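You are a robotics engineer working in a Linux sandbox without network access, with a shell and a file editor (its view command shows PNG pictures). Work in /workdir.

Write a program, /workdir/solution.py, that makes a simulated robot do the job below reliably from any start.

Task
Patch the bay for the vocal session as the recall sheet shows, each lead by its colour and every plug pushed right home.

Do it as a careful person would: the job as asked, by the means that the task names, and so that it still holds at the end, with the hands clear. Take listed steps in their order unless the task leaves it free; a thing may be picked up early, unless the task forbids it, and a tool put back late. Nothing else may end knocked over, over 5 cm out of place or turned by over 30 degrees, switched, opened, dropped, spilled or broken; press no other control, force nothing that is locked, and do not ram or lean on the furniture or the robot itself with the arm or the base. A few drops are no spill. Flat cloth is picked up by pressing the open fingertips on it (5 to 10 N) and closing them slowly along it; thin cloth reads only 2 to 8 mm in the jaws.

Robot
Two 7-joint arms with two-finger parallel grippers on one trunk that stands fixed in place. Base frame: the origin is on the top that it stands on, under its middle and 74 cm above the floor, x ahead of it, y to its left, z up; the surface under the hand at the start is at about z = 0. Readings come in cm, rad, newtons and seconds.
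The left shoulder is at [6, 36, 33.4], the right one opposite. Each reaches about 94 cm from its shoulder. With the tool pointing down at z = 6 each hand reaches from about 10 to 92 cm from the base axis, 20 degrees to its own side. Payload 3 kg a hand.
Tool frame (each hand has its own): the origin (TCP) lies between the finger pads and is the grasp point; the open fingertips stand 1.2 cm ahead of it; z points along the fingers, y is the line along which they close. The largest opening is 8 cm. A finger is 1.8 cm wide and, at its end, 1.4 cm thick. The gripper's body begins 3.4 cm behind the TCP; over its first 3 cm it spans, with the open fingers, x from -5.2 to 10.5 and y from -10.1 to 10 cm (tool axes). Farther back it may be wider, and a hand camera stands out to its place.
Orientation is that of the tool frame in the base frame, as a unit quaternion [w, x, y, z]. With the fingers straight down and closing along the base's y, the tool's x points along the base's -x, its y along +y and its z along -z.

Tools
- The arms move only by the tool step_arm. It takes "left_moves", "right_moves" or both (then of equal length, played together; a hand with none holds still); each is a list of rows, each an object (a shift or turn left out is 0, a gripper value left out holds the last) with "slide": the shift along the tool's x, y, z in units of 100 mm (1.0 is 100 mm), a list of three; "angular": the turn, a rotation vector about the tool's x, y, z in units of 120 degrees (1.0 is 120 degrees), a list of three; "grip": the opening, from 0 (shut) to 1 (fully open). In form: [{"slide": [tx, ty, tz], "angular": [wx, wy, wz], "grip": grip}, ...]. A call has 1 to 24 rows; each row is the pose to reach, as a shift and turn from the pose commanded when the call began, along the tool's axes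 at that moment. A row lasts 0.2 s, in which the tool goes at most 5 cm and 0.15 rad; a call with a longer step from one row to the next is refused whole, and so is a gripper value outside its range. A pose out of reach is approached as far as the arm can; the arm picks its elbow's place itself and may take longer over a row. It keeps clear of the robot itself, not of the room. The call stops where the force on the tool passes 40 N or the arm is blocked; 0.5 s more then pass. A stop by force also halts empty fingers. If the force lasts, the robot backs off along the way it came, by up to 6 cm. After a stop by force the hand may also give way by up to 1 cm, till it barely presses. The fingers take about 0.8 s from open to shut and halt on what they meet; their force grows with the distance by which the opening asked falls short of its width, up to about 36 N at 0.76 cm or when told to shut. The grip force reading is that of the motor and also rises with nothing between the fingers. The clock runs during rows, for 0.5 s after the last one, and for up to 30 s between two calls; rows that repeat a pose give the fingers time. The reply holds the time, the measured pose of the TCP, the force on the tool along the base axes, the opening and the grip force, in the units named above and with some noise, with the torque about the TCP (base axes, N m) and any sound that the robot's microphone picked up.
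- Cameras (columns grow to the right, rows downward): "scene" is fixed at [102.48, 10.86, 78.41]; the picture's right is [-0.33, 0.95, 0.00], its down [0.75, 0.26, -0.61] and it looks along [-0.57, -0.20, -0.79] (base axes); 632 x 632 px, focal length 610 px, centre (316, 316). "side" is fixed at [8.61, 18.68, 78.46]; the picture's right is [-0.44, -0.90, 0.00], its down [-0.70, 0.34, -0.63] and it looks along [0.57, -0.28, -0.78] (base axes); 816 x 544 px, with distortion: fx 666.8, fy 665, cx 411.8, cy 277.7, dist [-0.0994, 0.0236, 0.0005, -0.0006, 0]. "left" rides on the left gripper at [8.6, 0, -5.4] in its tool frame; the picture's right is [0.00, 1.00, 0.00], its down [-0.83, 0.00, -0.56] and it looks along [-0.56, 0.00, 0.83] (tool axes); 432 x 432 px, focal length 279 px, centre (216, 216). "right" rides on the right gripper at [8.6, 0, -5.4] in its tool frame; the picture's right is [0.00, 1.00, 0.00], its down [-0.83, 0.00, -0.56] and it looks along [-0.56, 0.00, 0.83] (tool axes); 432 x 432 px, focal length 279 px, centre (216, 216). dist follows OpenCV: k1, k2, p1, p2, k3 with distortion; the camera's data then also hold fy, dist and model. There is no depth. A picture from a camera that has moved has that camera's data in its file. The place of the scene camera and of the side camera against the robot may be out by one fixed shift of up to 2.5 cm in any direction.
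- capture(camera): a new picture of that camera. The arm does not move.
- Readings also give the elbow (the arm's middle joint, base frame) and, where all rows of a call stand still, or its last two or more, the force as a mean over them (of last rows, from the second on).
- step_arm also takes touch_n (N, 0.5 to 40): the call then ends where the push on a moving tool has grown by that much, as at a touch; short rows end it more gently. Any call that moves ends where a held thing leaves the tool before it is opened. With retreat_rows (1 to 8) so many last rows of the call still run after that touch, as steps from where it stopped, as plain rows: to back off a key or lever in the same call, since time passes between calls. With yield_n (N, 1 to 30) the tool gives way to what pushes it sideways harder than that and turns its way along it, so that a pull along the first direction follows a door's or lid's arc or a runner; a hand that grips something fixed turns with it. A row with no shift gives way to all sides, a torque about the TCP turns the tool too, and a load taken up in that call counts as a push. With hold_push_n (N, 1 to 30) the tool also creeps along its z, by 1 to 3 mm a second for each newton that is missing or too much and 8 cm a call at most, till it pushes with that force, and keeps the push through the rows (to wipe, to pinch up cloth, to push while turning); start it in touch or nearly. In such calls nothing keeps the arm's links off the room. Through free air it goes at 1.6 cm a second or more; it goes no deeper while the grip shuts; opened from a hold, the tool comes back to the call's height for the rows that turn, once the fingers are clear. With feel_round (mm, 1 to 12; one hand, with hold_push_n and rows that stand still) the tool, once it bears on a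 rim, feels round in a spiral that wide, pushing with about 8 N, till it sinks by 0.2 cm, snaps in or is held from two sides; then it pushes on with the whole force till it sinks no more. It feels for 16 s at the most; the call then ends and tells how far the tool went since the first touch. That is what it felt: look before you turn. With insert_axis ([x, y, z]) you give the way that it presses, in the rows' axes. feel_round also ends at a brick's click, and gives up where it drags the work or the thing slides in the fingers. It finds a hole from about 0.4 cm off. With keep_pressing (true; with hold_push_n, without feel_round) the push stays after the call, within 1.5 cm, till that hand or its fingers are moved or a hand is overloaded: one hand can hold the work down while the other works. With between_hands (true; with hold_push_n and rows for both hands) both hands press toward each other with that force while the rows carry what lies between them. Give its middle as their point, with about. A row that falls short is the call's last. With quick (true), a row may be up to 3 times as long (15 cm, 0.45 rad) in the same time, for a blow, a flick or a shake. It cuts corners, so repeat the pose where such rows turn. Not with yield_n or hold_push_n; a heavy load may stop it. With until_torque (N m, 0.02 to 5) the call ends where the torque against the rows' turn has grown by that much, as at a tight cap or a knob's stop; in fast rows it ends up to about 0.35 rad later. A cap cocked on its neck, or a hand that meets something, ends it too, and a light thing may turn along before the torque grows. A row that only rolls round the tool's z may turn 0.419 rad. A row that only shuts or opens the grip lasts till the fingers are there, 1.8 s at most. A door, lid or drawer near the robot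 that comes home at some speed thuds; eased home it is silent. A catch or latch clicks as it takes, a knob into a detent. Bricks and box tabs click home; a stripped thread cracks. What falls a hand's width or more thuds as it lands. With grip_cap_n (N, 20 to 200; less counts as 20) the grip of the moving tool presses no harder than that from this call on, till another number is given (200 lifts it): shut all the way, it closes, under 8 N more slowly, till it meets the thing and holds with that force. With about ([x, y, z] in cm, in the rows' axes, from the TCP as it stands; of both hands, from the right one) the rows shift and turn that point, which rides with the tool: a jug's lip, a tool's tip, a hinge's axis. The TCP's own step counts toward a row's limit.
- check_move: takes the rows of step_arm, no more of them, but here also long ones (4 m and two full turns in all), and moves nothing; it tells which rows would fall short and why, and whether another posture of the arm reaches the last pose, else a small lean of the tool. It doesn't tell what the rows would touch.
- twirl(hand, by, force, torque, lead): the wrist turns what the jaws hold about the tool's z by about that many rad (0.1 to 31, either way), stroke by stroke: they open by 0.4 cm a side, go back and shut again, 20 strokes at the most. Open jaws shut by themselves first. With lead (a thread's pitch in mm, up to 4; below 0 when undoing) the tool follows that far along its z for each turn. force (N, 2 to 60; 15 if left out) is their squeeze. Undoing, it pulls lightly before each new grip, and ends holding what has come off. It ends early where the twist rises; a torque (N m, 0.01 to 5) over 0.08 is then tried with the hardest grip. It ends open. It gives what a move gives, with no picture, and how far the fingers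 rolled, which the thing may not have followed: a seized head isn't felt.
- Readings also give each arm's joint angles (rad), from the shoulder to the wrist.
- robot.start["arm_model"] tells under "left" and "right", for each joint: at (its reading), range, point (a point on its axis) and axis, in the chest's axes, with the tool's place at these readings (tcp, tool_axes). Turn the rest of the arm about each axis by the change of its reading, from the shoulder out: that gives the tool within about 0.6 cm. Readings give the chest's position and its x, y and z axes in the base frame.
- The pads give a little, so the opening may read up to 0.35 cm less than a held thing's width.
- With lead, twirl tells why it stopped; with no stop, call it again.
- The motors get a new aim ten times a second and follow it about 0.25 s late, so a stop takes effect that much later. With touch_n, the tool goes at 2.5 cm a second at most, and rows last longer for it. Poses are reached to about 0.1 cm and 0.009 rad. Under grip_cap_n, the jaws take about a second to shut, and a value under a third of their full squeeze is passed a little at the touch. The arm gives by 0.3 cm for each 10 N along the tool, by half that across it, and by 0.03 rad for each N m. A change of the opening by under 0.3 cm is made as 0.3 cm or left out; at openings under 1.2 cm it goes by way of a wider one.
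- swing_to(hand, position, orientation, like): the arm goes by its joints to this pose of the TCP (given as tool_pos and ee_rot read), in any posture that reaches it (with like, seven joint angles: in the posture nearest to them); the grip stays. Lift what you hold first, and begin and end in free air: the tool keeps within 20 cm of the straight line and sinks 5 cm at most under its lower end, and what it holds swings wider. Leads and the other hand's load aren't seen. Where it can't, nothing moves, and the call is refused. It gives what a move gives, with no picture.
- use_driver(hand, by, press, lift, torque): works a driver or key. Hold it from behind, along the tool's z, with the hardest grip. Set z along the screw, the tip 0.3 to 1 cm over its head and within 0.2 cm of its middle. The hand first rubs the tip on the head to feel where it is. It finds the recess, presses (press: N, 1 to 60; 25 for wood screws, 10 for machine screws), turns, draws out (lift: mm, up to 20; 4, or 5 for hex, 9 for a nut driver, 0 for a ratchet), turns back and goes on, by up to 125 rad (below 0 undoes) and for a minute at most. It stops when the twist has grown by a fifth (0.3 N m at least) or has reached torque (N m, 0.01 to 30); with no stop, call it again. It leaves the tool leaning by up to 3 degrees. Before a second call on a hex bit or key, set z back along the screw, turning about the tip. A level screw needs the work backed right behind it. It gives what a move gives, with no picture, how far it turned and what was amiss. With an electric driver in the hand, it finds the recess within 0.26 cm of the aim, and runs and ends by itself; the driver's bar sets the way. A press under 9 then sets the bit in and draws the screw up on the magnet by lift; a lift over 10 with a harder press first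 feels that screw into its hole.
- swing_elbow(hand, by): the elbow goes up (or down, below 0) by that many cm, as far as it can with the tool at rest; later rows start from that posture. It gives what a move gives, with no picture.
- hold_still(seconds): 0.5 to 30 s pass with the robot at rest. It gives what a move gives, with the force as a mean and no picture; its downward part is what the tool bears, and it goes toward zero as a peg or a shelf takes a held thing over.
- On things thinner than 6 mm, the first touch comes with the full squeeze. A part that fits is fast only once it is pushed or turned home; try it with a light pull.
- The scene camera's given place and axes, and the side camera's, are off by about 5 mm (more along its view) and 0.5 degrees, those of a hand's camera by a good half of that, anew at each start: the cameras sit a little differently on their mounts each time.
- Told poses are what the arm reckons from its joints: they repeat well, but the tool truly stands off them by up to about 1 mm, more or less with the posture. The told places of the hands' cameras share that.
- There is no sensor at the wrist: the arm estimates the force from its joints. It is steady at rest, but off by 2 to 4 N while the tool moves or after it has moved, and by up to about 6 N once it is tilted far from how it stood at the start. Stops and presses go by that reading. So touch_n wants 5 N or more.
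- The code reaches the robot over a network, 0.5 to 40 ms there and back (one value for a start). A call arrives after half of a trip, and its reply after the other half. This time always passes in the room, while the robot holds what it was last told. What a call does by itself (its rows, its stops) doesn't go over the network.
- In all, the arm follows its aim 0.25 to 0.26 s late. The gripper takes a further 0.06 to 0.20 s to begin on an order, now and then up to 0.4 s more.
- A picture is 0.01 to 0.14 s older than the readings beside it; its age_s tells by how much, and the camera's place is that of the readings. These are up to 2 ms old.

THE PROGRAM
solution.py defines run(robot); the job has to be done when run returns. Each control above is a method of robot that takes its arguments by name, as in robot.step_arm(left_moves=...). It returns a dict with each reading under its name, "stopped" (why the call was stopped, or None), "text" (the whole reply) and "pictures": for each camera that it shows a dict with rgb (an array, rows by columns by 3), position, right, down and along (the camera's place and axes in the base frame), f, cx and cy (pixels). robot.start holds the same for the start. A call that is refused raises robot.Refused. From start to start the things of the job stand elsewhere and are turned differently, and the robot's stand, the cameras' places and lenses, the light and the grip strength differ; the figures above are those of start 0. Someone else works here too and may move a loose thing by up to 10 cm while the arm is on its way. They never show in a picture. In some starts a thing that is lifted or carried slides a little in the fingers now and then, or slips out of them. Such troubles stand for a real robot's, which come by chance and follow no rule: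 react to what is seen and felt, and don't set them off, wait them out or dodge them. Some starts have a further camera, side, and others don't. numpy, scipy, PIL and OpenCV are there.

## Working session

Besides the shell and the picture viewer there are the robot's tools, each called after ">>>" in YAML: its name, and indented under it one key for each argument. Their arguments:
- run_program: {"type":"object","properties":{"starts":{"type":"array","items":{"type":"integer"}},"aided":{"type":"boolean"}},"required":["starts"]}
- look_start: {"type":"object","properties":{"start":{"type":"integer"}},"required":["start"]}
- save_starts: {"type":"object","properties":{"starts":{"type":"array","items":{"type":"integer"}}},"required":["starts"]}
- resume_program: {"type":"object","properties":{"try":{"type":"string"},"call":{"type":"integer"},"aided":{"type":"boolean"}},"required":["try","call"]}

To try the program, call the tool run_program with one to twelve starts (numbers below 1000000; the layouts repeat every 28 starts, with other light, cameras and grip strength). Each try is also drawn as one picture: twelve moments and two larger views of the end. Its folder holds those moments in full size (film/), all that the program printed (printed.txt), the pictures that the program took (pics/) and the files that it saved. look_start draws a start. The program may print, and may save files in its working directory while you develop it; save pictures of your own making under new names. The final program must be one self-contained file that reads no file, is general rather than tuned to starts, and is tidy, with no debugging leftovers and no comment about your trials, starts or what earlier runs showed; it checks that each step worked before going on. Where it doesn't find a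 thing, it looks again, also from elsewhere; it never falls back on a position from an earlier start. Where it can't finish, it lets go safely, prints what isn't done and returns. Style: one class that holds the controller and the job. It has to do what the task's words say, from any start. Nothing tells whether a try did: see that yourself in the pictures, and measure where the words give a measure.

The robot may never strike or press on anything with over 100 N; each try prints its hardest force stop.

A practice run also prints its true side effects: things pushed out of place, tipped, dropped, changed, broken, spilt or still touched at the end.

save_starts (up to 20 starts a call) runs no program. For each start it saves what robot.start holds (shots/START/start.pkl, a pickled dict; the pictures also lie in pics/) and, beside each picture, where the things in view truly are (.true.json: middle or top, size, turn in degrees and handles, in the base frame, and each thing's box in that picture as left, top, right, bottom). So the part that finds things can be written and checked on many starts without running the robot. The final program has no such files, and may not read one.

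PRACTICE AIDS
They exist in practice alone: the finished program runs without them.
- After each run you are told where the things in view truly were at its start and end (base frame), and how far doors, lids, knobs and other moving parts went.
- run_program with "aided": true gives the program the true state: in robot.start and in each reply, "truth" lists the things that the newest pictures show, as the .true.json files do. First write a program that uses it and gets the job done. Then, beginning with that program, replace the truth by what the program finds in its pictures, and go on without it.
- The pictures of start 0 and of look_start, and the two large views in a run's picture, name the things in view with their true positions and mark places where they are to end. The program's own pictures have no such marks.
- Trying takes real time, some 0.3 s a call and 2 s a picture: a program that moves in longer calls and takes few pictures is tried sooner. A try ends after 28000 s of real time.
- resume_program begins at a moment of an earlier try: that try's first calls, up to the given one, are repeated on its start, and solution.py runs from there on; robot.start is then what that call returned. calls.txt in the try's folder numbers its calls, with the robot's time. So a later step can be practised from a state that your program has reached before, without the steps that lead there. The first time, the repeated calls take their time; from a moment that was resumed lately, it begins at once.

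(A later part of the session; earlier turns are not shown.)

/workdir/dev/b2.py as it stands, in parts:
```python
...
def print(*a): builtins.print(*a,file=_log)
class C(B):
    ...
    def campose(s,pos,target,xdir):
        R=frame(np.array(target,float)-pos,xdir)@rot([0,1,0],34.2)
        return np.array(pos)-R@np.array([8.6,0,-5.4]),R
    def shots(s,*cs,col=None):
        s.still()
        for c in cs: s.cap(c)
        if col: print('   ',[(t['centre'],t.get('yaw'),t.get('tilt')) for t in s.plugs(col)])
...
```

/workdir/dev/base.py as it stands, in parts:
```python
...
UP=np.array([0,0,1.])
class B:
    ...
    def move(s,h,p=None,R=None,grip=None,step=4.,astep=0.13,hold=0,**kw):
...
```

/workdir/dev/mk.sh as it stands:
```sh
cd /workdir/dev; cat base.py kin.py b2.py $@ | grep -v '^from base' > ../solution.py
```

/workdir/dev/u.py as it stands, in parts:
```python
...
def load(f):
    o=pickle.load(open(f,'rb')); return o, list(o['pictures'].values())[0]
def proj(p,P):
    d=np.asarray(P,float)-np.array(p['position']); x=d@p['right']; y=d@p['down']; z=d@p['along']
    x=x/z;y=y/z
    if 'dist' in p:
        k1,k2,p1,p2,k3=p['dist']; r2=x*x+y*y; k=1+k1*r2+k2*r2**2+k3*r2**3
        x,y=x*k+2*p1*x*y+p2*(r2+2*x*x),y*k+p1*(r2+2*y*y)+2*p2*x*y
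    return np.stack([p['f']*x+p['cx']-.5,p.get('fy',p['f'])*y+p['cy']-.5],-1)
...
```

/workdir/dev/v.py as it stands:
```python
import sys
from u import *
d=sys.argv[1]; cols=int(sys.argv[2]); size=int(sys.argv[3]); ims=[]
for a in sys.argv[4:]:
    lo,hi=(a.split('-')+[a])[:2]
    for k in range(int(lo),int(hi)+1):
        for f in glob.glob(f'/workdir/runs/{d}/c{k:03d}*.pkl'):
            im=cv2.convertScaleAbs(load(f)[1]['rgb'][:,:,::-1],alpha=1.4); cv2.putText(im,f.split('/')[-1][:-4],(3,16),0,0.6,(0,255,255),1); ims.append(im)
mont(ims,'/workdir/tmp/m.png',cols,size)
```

View /workdir/tmp/m.png

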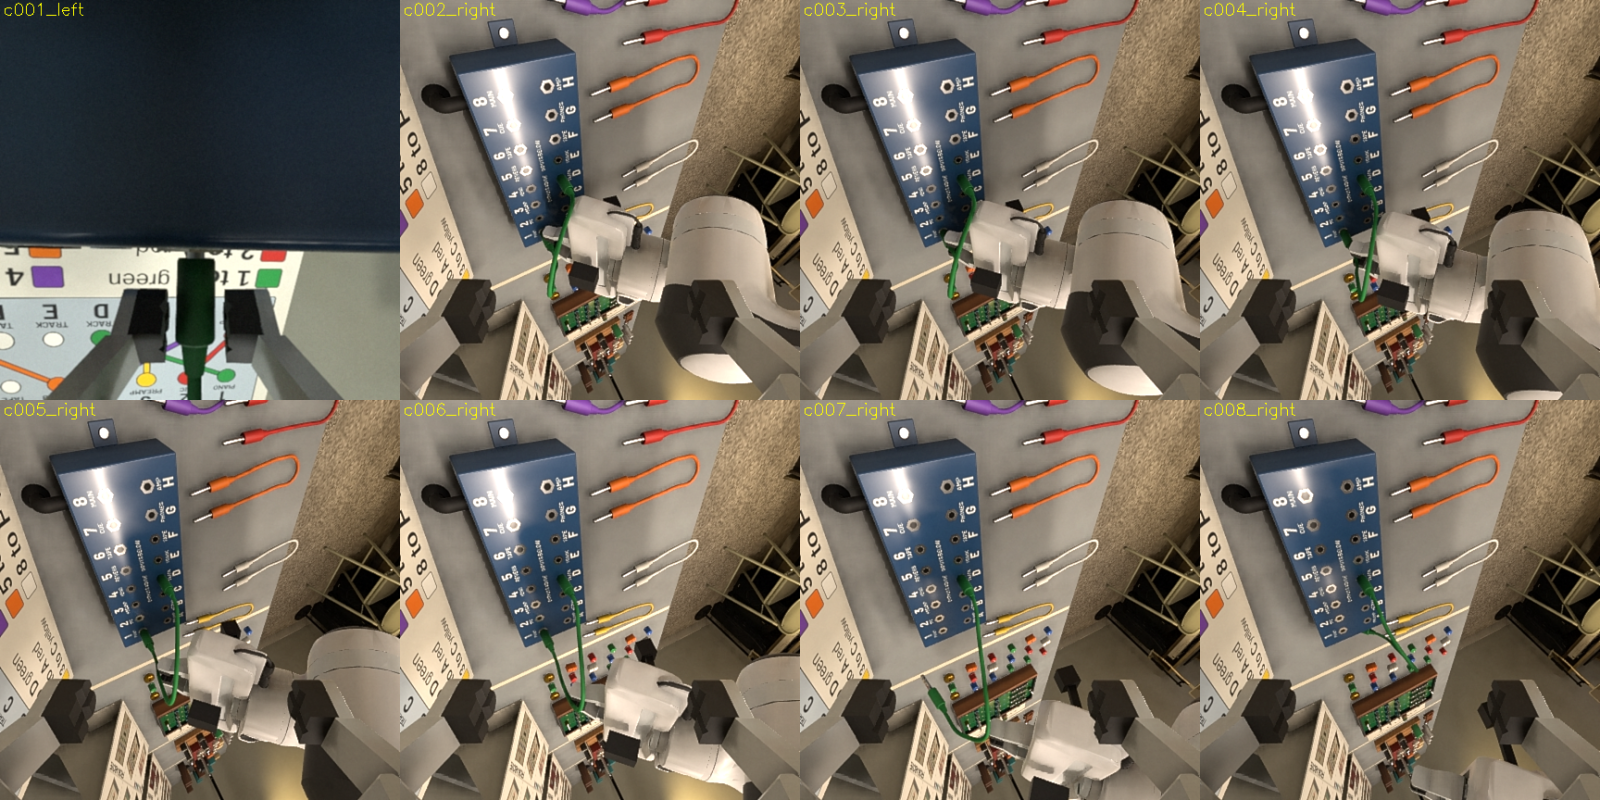

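```bash
cd /workdir/dev; cat > t4.py <<'E'
from u import *
from scipy.optimize import least_squares
out=[]
for i in range(28):
    s=pickle.load(open(f'../shots/{i}/start.pkl','rb'))
    X,Y=np.meshgrid(np.arange(15,95,.25),np.arange(-50,22,.25)); acc=0
    pl={}
    for c in('scene','side'):
        p=dict(s['pictures'][c]); th=[t for t in json.load(open(f'../shots/{i}/pics/000_{c}.true.json'))['things'] if 'plug' in t['name']]
        for t in th: pl[tuple(t['centre'])]=t
        th=[t for t in th if 'box' in t]
        P=np.array([t['centre'] for t in th]); uv=np.array([[(t['box'][0]+t['box'][2])/2,(t['box'][1]+t['box'][3])/2] for t in th])
        r=least_squares(lambda x:np.r_[(proj(p,P-x)-uv).ravel(),x*.5],[0,0,0.],loss='soft_l1'); p['position']=p['position']+r.x
        im=cv2.remap(p['rgb'],proj(p,np.stack([X,Y,X*0+4.8],-1)).astype('f4'),None,1).astype('f4')
        acc=acc+((im[...,2]>1.4*im[...,0]+3)&(im[...,2]>im[...,1]))
    f=cv2.blur(acc.astype('f4'),(108,45)); k=np.unravel_index(f.argmax(),f.shape)
    print(i,X[k],Y[k],round(float(f[k]),2),[(t['name'][0],*t['centre'],int(t['yaw']%360-180),t['tilt']) for t in pl.values() if t['name'][0]=='y' or abs(t['tilt']-90)>3 or t['centre'][2]>.8 or t['centre'][0]<29])
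E
python3 t4.py; cat > e7.py <<'E'
def run(robot):
    b=C(robot)
    b.move('right',[40,-35,45],D)
    b.move('left',*b.campose([62,5,45],[10,0,30],[0,1,0])); b.shots('left')
    b.move('left',*b.campose([50,25,45],[10,0,30],[-1,1,0])); b.shots('left')
    b.move('left',*b.campose([45,15,50],[5,0,55],[-.3,1,0])); b.shots('left')
    b.move('left',*b.campose([50,15,50],[30,-60,30],[-1,0,0])); b.shots('left')
    b.move('left',*b.campose([72,-3,22],[86,-5,0],[-1,0,0])); b.shots('left')
    b.move('left',*b.campose([70,8,8],[86,-5,1],-UP)); b.shots('left')
    o=robot.check_move(left_moves=[dict(slide=[0,0,3]),dict(slide=[0,0,-1],angular=[0,0,1.4])]); print(o)
    o=robot.check_move(left_moves=[dict(slide=[0,0,-1])]); print(o)
E
sh mk.sh e7.py
```

```text
0 52.25 -21.0 1.63 [('y', 76.5, -11.5, 0.7, -11, 90), ('y', 72.6, -10.7, 0.7, -11, 90)]
1 52.25 -21.0 1.55 [('y', 78.8, -21.8, 0.7, 27, 90), ('y', 75.2, -23.6, 0.7, 27, 90)]
2 52.0 -21.0 1.48 [('r', 27.2, -17.7, 0.7, -17, 90), ('y', 78.7, -14.6, 0.7, -19, 90), ('y', 74.9, -13.3, 0.7, -18, 90), ('p', 28.8, -6.9, 0.7, -9, 90)]
3 52.25 -26.0 1.42 [('r', 28.9, -24.4, 0.7, -16, 90), ('y', 75.8, -17.7, 0.7, -27, 90), ('y', 72.2, -15.9, 0.7, -27, 90), ('p', 27.9, -7.5, 0.7, -18, 90)]
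4 52.25 -26.0 1.46 [('y', 76.5, -9.7, 0.7, 33, 91), ('y', 73.1, -11.8, 0.7, 33, 90), ('p', 26.0, -18.2, 0.7, 13, 90)]
5 52.25 -21.0 1.57 [('y', 80.8, -9.5, 0.7, 29, 90), ('y', 77.3, -11.4, 0.7, 29, 90), ('p', 27.3, -9.9, 0.7, -1, 90)]
6 52.25 -21.0 1.72 [('r', 28.0, -20.2, 0.7, 31, 90), ('y', 79.2, -5.1, 0.7, -8, 90), ('y', 75.2, -4.5, 0.7, -8, 90)]
7 52.0 -21.0 1.42 [('y', 77.3, -16.3, 0.7, 25, 90), ('y', 73.7, -18.0, 0.7, 25, 90), ('p', 27.1, -2.8, 0.7, -21, 90)]
8 52.0 -21.0 1.61 [('y', 78.8, -18.4, 0.7, 12, 90), ('y', 74.9, -19.3, 0.7, 12, 90), ('p', 25.6, -10.7, 0.7, 0, 90)]
9 52.0 -21.0 1.43 [('y', 76.2, -19.8, 0.7, -9, 90), ('y', 72.2, -19.2, 0.7, -9, 90), ('p', 25.7, -14.1, 0.7, -19, 90)]
10 52.25 -21.0 1.46 [('y', 79.6, -4.4, 0.7, 31, 90), ('y', 76.2, -6.4, 0.7, 31, 90), ('p', 26.1, -12.6, 0.7, 12, 90)]
11 52.0 -21.0 1.58 [('y', 76.1, -18.8, 0.7, 25, 90), ('y', 72.5, -20.6, 0.7, 26, 90)]
12 52.0 -21.0 1.6 [('y', 77.6, -13.8, 0.7, -17, 90), ('y', 73.7, -12.7, 0.7, -17, 90), ('p', 26.3, -11.2, 0.7, -24, 90)]
13 52.0 -21.0 1.52 [('y', 78.9, -7.4, 0.7, -36, 90), ('y', 75.6, -5.0, 0.7, -36, 90)]
14 52.0 -21.0 1.52 [('y', 76.0, -9.0, 0.7, 25, 90), ('y', 72.4, -10.8, 0.7, 25, 90), ('p', 27.0, -5.5, 0.7, 23, 90)]
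15 52.0 -20.5 1.79 [('y', 78.2, -12.1, 0.7, 16, 90), ('y', 74.3, -13.2, 0.7, 16, 90), ('p', 27.4, -4.9, 0.7, 15, 90)]
16 52.25 -20.75 1.6 [('r', 26.5, -18.7, 0.7, -31, 90), ('y', 81.2, -19.0, 0.7, -2, 90), ('y', 77.2, -18.9, 0.7, -2, 90)]
17 52.25 -21.25 1.53 [('y', 79.9, -16.0, 0.7, 26, 90), ('y', 76.3, -17.8, 0.7, 26, 90), ('p', 25.7, -13.7, 0.7, -19, 90)]
18 52.25 -20.75 1.67 [('y', 81.8, -18.1, 0.7, 0, 90), ('y', 77.8, -18.1, 0.7, 0, 90), ('p', 27.3, -13.3, 0.7, 36, 90)]
19 52.25 -21.0 1.55 [('y', 76.4, -14.5, 0.7, -15, 90), ('y', 72.6, -13.4, 0.7, -15, 90), ('p', 27.3, -1.8, 0.7, 11, 90)]
20 52.25 -21.0 1.56 [('y', 76.9, -9.1, 0.7, -8, 90), ('y', 72.9, -8.6, 0.7, -8, 90), ('p', 25.6, -10.3, 0.7, 20, 90)]
21 52.25 -25.75 1.62 [('y', 80.0, -22.1, 0.7, 23, 90), ('y', 76.3, -23.7, 0.7, 23, 90)]
22 54.75 -20.25 1.78 [('r', 28.8, -19.3, 0.7, -19, 90), ('y', 79.9, -6.1, 0.7, 3, 90), ('y', 75.9, -6.3, 0.7, 3, 90), ('p', 28.0, -5.8, 0.7, -30, 90)]
23 52.0 -21.0 1.49 [('y', 74.2, -16.2, 0.7, 25, 90), ('y', 70.6, -17.9, 0.7, 25, 90), ('p', 26.4, -16.5, 0.7, -4, 90)]
24 52.0 -21.0 1.53 [('r', 26.5, -18.2, 0.7, -10, 90), ('y', 77.1, -6.7, 0.7, -20, 90), ('y', 73.4, -5.3, 0.7, -20, 90), ('p', 26.2, -3.6, 0.7, 23, 90)]
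25 55.0 -20.5 1.64 [('y', 77.3, -3.4, 0.7, -9, 90), ('y', 73.3, -2.8, 0.7, -9, 90), ('p', 26.0, -8.8, 0.7, -26, 90)]
26 52.0 -21.0 1.55 [('y', 78.1, -9.1, 0.7, 13, 90), ('y', 74.2, -10.0, 0.7, 13, 90)]
27 52.0 -21.0 1.61 [('y', 80.1, -19.3, 0.7, 15, 90), ('y', 76.2, -20.3, 0.7, 15, 90), ('p', 26.8, -9.7, 0.7, -40, 90)]
```

>>> run_program:
  starts: [0]
  aided: true

```text
start 0: the program ran to its end; ended at 22 s after 21 calls; force stops 0; side effects: none; picture: runs/010_start0/film.png
truly, at the start (base frame, cm): green jack lead middle [55.4, 0.6, 0.4]; green jack plug middle [57.2, -9.2, 0.7], turned 179.0 degrees; green jack plug middle [53.2, -9.2, 0.7], turned 179.0 degrees; red jack lead middle [37.6, 5.6, 0.4]; red jack plug middle [39.9, -4.1, 0.7], turned -178.0 degrees; red jack plug middle [36.0, -4.2, 0.7], turned -178.0 degrees; yellow jack lead middle [76.4, -1.5, 0.4]; yellow jack plug middle [76.5, -11.5, 0.7], turned 169.0 degrees; yellow jack plug middle [72.6, -10.7, 0.7], turned 169.0 degrees; purple jack lead middle [33.9, -4.1, 0.3]; purple jack plug middle [35.4, -14.2, 0.7], turned 163.0 degrees; purple jack plug middle [31.6, -13.0, 0.7], turned 163.0 degrees; orange jack lead middle [46.0, 1.2, 0.4]; orange jack plug middle [49.0, -8.3, 0.7], turned -174.0 degrees; orange jack plug middle [45.0, -8.8, 0.7], turned -174.0 degrees; white jack lead middle [62.8, 7.4, 0.4]
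truly, at the end (base frame, cm): green jack lead middle [55.4, 0.6, 0.4]; green jack plug middle [57.2, -9.2, 0.7], turned 179.0 degrees; green jack plug middle [53.2, -9.2, 0.7], turned 179.0 degrees; red jack lead middle [37.6, 5.6, 0.4]; red jack plug middle [39.9, -4.1, 0.7], turned -178.0 degrees; red jack plug middle [36.0, -4.2, 0.7], turned -178.0 degrees; yellow jack lead middle [76.4, -1.5, 0.4]; yellow jack plug middle [76.5, -11.5, 0.7], turned 169.0 degrees; yellow jack plug middle [72.6, -10.7, 0.7], turned 169.0 degrees; purple jack lead middle [33.9, -4.1, 0.3]; purple jack plug middle [35.4, -14.2, 0.7], turned 163.0 degrees; purple jack plug middle [31.6, -13.0, 0.7], turned 163.0 degrees; orange jack lead middle [46.0, 1.2, 0.4]; orange jack plug middle [49.0, -8.3, 0.7], turned -174.0 degrees; orange jack plug middle [45.0, -8.8, 0.7], turned -174.0 degrees; white jack lead middle [62.8, 7.4, 0.4]
```

```bash
cd /workdir; d=$(ls -t runs | head -1); echo $d; cut -c1-700 runs/$d/log.txt; python3 dev/v.py $d 3 432 0-5
```

```text
010_start0
fell short
fell short
{'stopped': None, 'text': 'left hand would fall short: row 1, 2 (row 1: the arm is stretched; short by 17.0 cm and 0.0 rad; another posture of the arm reaches the last pose)', 'left hand would fall short': 'row 1, 2 (row 1: the arm is stretched; short by 17.0 cm and 0.0 rad; another posture of the arm reaches the last pose)', 'truth': [{'name': 'green jack lead', 'centre': [55.4, 0.6, 0.4], 'corners': [[54.0, 5.6, 0.3], [53.2, -6.0, 0.7], [57.2, -6.0, 0.7], [56.9, 5.6, 0.3]], 'top_z': 0.7}, {'name': 'green jack plug', 'centre': [57.2, -9.2, 0.7], 'size': [1.4, 1.4, 6.8], 'yaw': 179.0, 'tilt': 90, 'foot_top_z': [0.0, 1.4]}, {'name': 'green jack plug', 'centre': [53.2, -9.2, 0.7], 'size': [1.4
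{'stopped': None, 'text': 'every row is in reach', 'every row is in reach': '', 'truth': [{'name': 'green jack lead', 'centre': [55.4, 0.6, 0.4], 'corners': [[54.0, 5.6, 0.3], [53.2, -6.0, 0.7], [57.2, -6.0, 0.7], [56.9, 5.6, 0.3]], 'top_z': 0.7}, {'name': 'green jack plug', 'centre': [57.2, -9.2, 0.7], 'size': [1.4, 1.4, 6.8], 'yaw': 179.0, 'tilt': 90, 'foot_top_z': [0.0, 1.4]}, {'name': 'green jack plug', 'centre': [53.2, -9.2, 0.7], 'size': [1.4, 1.4, 6.8], 'yaw': 179.0, 'tilt': 90, 'foot_top_z': [0.0, 1.4]}, {'name': 'red jack lead', 'centre': [37.6, 5.6, 0.4], 'corners': [[39.0, 10.9, 0.3], [36.4, 11.0, 0.3], [35.8, -1.0, 0.7], [39.8, -0.9, 0.7]], 'top_z': 0.7}, {'name': 'red jack plug'
```

View /workdir/tmp/m.png

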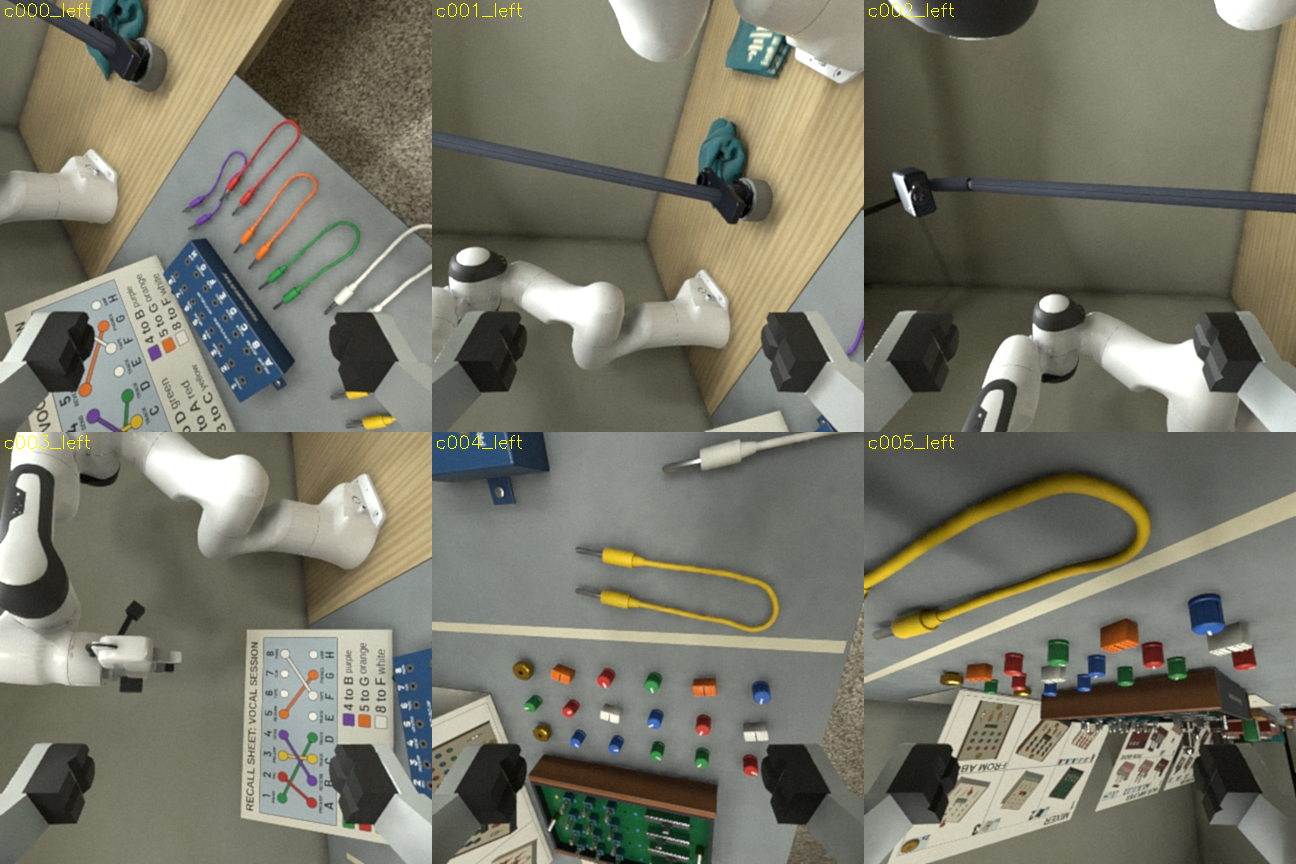

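```bash
cd /workdir; ls; ls dev runs; cat dev/base.py; cat dev/kin.py; cat dev/b2.py | cut -c1-200; cat dev/mk.sh; cat dev/u.py
```

```text
dev
pics
runs
shots
solution.py
start0
tmp
dev:
b2.py
base.py
e1.py
e2.py
e3.py
e4.py
e5.py
e6.py
e7.py
kin.py
mk.sh
mont.py
t1.py
t2.py
t3.py
t4.py
u.py
v.py

runs:
003_start0
004_start0
005_start0
006_start0
008_start0
008_start28
008_start56
008_start84
009_start0
010_start0
import numpy as np, cv2, pickle, time, json
from scipy.spatial.transform import Rotation as Rot
np.set_printoptions(precision=2, suppress=True, linewidth=160)
def unit(v):
    v=np.asarray(v,float); return v/np.linalg.norm(v)
def q2R(q): return Rot.from_quat([q[1],q[2],q[3],q[0]]).as_matrix()
def R2q(R):
    x,y,z,w=Rot.from_matrix(R).as_quat(); return [float(w),float(x),float(y),float(z)]
def rot(axis,deg): return Rot.from_rotvec(unit(axis)*np.radians(deg)).as_matrix()
def frame(z,x):
    z=unit(z); x=unit(np.asarray(x,float)-z*(z@np.asarray(x,float))); return np.stack([x,np.cross(z,x),z],1)
UP=np.array([0,0,1.])
class B:
    def __init__(s,robot):
        s.r=robot; s.last=robot.start if 'left_tool_pos' in robot.start else robot.hold_still(seconds=0.5); s.n=0; s.cmd={}
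        for h in('left','right'): s.cmd[h]=s.pose(h)
    def pose(s,h): return np.array(s.last[h+'_tool_pos'],float), q2R(s.last[h+'_ee_rot'])
    def rep(s,h,tag=''):
        L=s.last
        print(tag,'t',L['time_s'],h,L[h+'_tool_pos'],'F',L[h+'_contact_force'],'w',L[h+'_gripper_width'],L[h+'_grip_force'],(L['stopped'] or '')[27:70],[l for l in L['text'].split('\n') if 'sound' in l or 'click' in l or 'heard' in l] or '')
    def row(s,h,p,R,grip=None):
        p0,R0=s.cmd[h]
        d={'slide':(R0.T@(p-p0)/10).tolist(),'angular':(Rot.from_matrix(R0.T@R).as_rotvec()/np.radians(120)).tolist()}
        if grip is not None: d['grip']=float(grip/8)
        return d
    def move(s,h,p=None,R=None,grip=None,step=4.,astep=0.13,hold=0,**kw):
        p0,R0=s.cmd[h]
        p=p0 if p is None else np.asarray(p,float); R=R0 if R is None else R
        w=Rot.from_matrix(R0.T@R).as_rotvec()
        n=int(max(1,np.ceil(np.linalg.norm(p-p0)/step),np.ceil(np.linalg.norm(w)/astep)))
        P=[(p0+(p-p0)*k/n,R0@Rot.from_rotvec(w*k/n).as_matrix()) for k in range(1,n+1)]+[(p,R)]*hold
        while P:
            c,P=P[:20],P[20:]
            s.last=s.r.step_arm(**{h+'_moves':[s.row(h,a,b,grip) for a,b in c]},**kw)
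            if s.last['stopped'] or 'hold_push_n' in kw:
                s.cmd[h]=s.pose(h); break
            s.cmd[h]=c[-1]
            if np.linalg.norm(s.pose(h)[0]-c[-1][0])>1.5: s.cmd[h]=s.pose(h); print('fell short')
        return s.last
    def swing(s,h,p,R,like=None):
        kw={} if like is None else {'like':[float(x) for x in like]}
        s.last=s.r.swing_to(hand=h,position=[float(x) for x in p],orientation=R2q(R),**kw)
        s.cmd[h]=(np.asarray(p,float),R) if not s.last['stopped'] else s.pose(h)
    def cap(s,c,tag=''):
        o=s.r.capture(camera=c); s.last={**s.last,**o}
        pickle.dump(s.last,open(f'c{s.n:03d}_{c}{tag}.pkl','wb')); s.n+=1
        return o
    def plugs(s,col):
        return [t for t in s.truth() if t['name']==col+' jack plug']
    def truth(s):
        t=s.last.get('truth'); return t['things'] if isinstance(t,dict) else t
from base import *
class Arm:
    def __init__(s,m,chest):
        s.at=np.array(m['at']); s.lo,s.hi=np.array(m['range']).T
        s.pt=np.array(m['point'])+chest; s.ax=np.array([unit(a) for a in m['axis']])
        s.tcp=np.array(m['tcp'])+chest; s.R=np.array(m['tool_axes']).T
        s.K=np.array([[[0,-a[2],a[1]],[a[2],0,-a[0]],[-a[1],a[0],0]] for a in s.ax]); s.K2=s.K@s.K
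    def fk(s,q):
        d=q-s.at
        Rs=np.eye(3)+np.sin(d)[:,None,None]*s.K+(1-np.cos(d))[:,None,None]*s.K2
        R=np.eye(3); t=np.zeros(3); P=np.zeros((7,3)); A=np.zeros((7,3))
        for i in range(7):
            P[i]=R@s.pt[i]+t; A[i]=R@s.ax[i]
            R=R@Rs[i]; t=P[i]-R@s.pt[i]
        return R@s.tcp+t,R@s.R,P,A
    def ik(s,p,R,q,it=60,center=0.1):
        q=np.array(q,float); mid=(s.lo+s.hi)/2; half=(s.hi-s.lo)/2
        for k in range(it):
            t,Rr,P,A=s.fk(q)
            e=np.r_[(p-t)/30,Rot.from_matrix(R@Rr.T).as_rotvec()]
            J=np.vstack([np.cross(A,t-P).T/30,A.T])
            Ji=J.T@np.linalg.inv(J@J.T+1e-3*np.eye(6))
            u=(q-mid)/half
            dq=Ji@e
            if k<it-8: dq+=(np.eye(7)-Ji@J)@(-center*(u+6*u**5))
            q=np.clip(q+dq*min(1,0.4/max(1e-9,abs(dq).max())),s.lo,s.hi)
        return q,np.linalg.norm(e),np.minimum(q-s.lo,s.hi-q).min()
MODEL={'left': {'at': [0.23771, 0.26616, 0.08692, 1.75999, -0.02548, 1.11666, 0.33231], 'range': [[-2.86234, 2.86234], [-1.72788, 1.72788], [-2.86234, 2.86234], [0.10472, 3.03687], [-2.86234, 2.86234]
import builtins
_log=open("log.txt","w",buffering=1)
def print(*a): builtins.print(*a,file=_log)
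class C(B):
    def __init__(s,robot):
        super().__init__(robot)
        st=robot.start
        m=st.get('arm_model',MODEL)
        s.arm={h:Arm(m[h],np.array([0,0,33.4])) for h in('left','right')}
    def q(s,h): return np.array(s.last[h+'_joint angles'])
    def sw(s,h,p,R,q0=None):
        q,e,m=s.arm[h].ik(np.array(p,float),R,s.q(h) if q0 is None else q0)
        print('swing',h,q,round(e,4),round(m,2)); s.swing(h,p,R,q); s.rep(h)
    def still(s,t=0.5): s.last={**s.last,**s.r.hold_still(seconds=t)}
    def campose(s,pos,target,xdir):
        R=frame(np.array(target,float)-pos,xdir)@rot([0,1,0],34.2)
        return np.array(pos)-R@np.array([8.6,0,-5.4]),R
    def shots(s,*cs,col=None):
        s.still()
        for c in cs: s.cap(c)
        if col: print('   ',[(t['centre'],t.get('yaw'),t.get('tilt')) for t in s.plugs(col)])
D=frame([0,0,-1],[-1,0,0])
cd /workdir/dev; cat base.py kin.py b2.py $@ | grep -v '^from base' > ../solution.py
import pickle, numpy as np, cv2, json, glob
from base import *
from mont import mont
def load(f):
    o=pickle.load(open(f,'rb')); return o, list(o['pictures'].values())[0]
def proj(p,P):
    d=np.asarray(P,float)-np.array(p['position']); x=d@p['right']; y=d@p['down']; z=d@p['along']
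    x=x/z;y=y/z
    if 'dist' in p:
        k1,k2,p1,p2,k3=p['dist']; r2=x*x+y*y; k=1+k1*r2+k2*r2**2+k3*r2**3
        x,y=x*k+2*p1*x*y+p2*(r2+2*x*x),y*k+p1*(r2+2*y*y)+2*p2*x*y
    return np.stack([p['f']*x+p['cx']-.5,p.get('fy',p['f'])*y+p['cy']-.5],-1)
def rect(p,O,U,V,ur,vr,k,grid=1,gain=1.5):
    a,b=np.meshgrid(np.arange(ur[0],ur[1],1/k),np.arange(vr[0],vr[1],1/k))
    P=np.asarray(O,float)+a[...,None]*U+b[...,None]*V
    im=cv2.remap(p['rgb'],proj(p,P).astype('f4'),None,cv2.INTER_CUBIC)[:,:,::-1]
    im=np.clip(im*float(gain),0,255).astype('u1').copy()
    if grid:
        g=im.copy()
        for u in np.arange(np.ceil(ur[0]),ur[1],grid):
            x=int(round((u-ur[0])*k)); g[:,x]=(0,255,255); cv2.putText(im,'%d'%u,(x+1,10),0,0.35,(0,255,255));cv2.putText(g,'%d'%u,(x+1,10),0,0.35,(0,255,255))
        for v in np.arange(np.ceil(vr[0]),vr[1],grid):
            y=int(round((v-vr[0])*k)); g[y]=(0,255,255); cv2.putText(im,'%d'%v,(1,y+10),0,0.35,(0,255,255));cv2.putText(g,'%d'%v,(1,y+10),0,0.35,(0,255,255))
        im=cv2.addWeighted(im,.7,g,.3,0)
    return im
```

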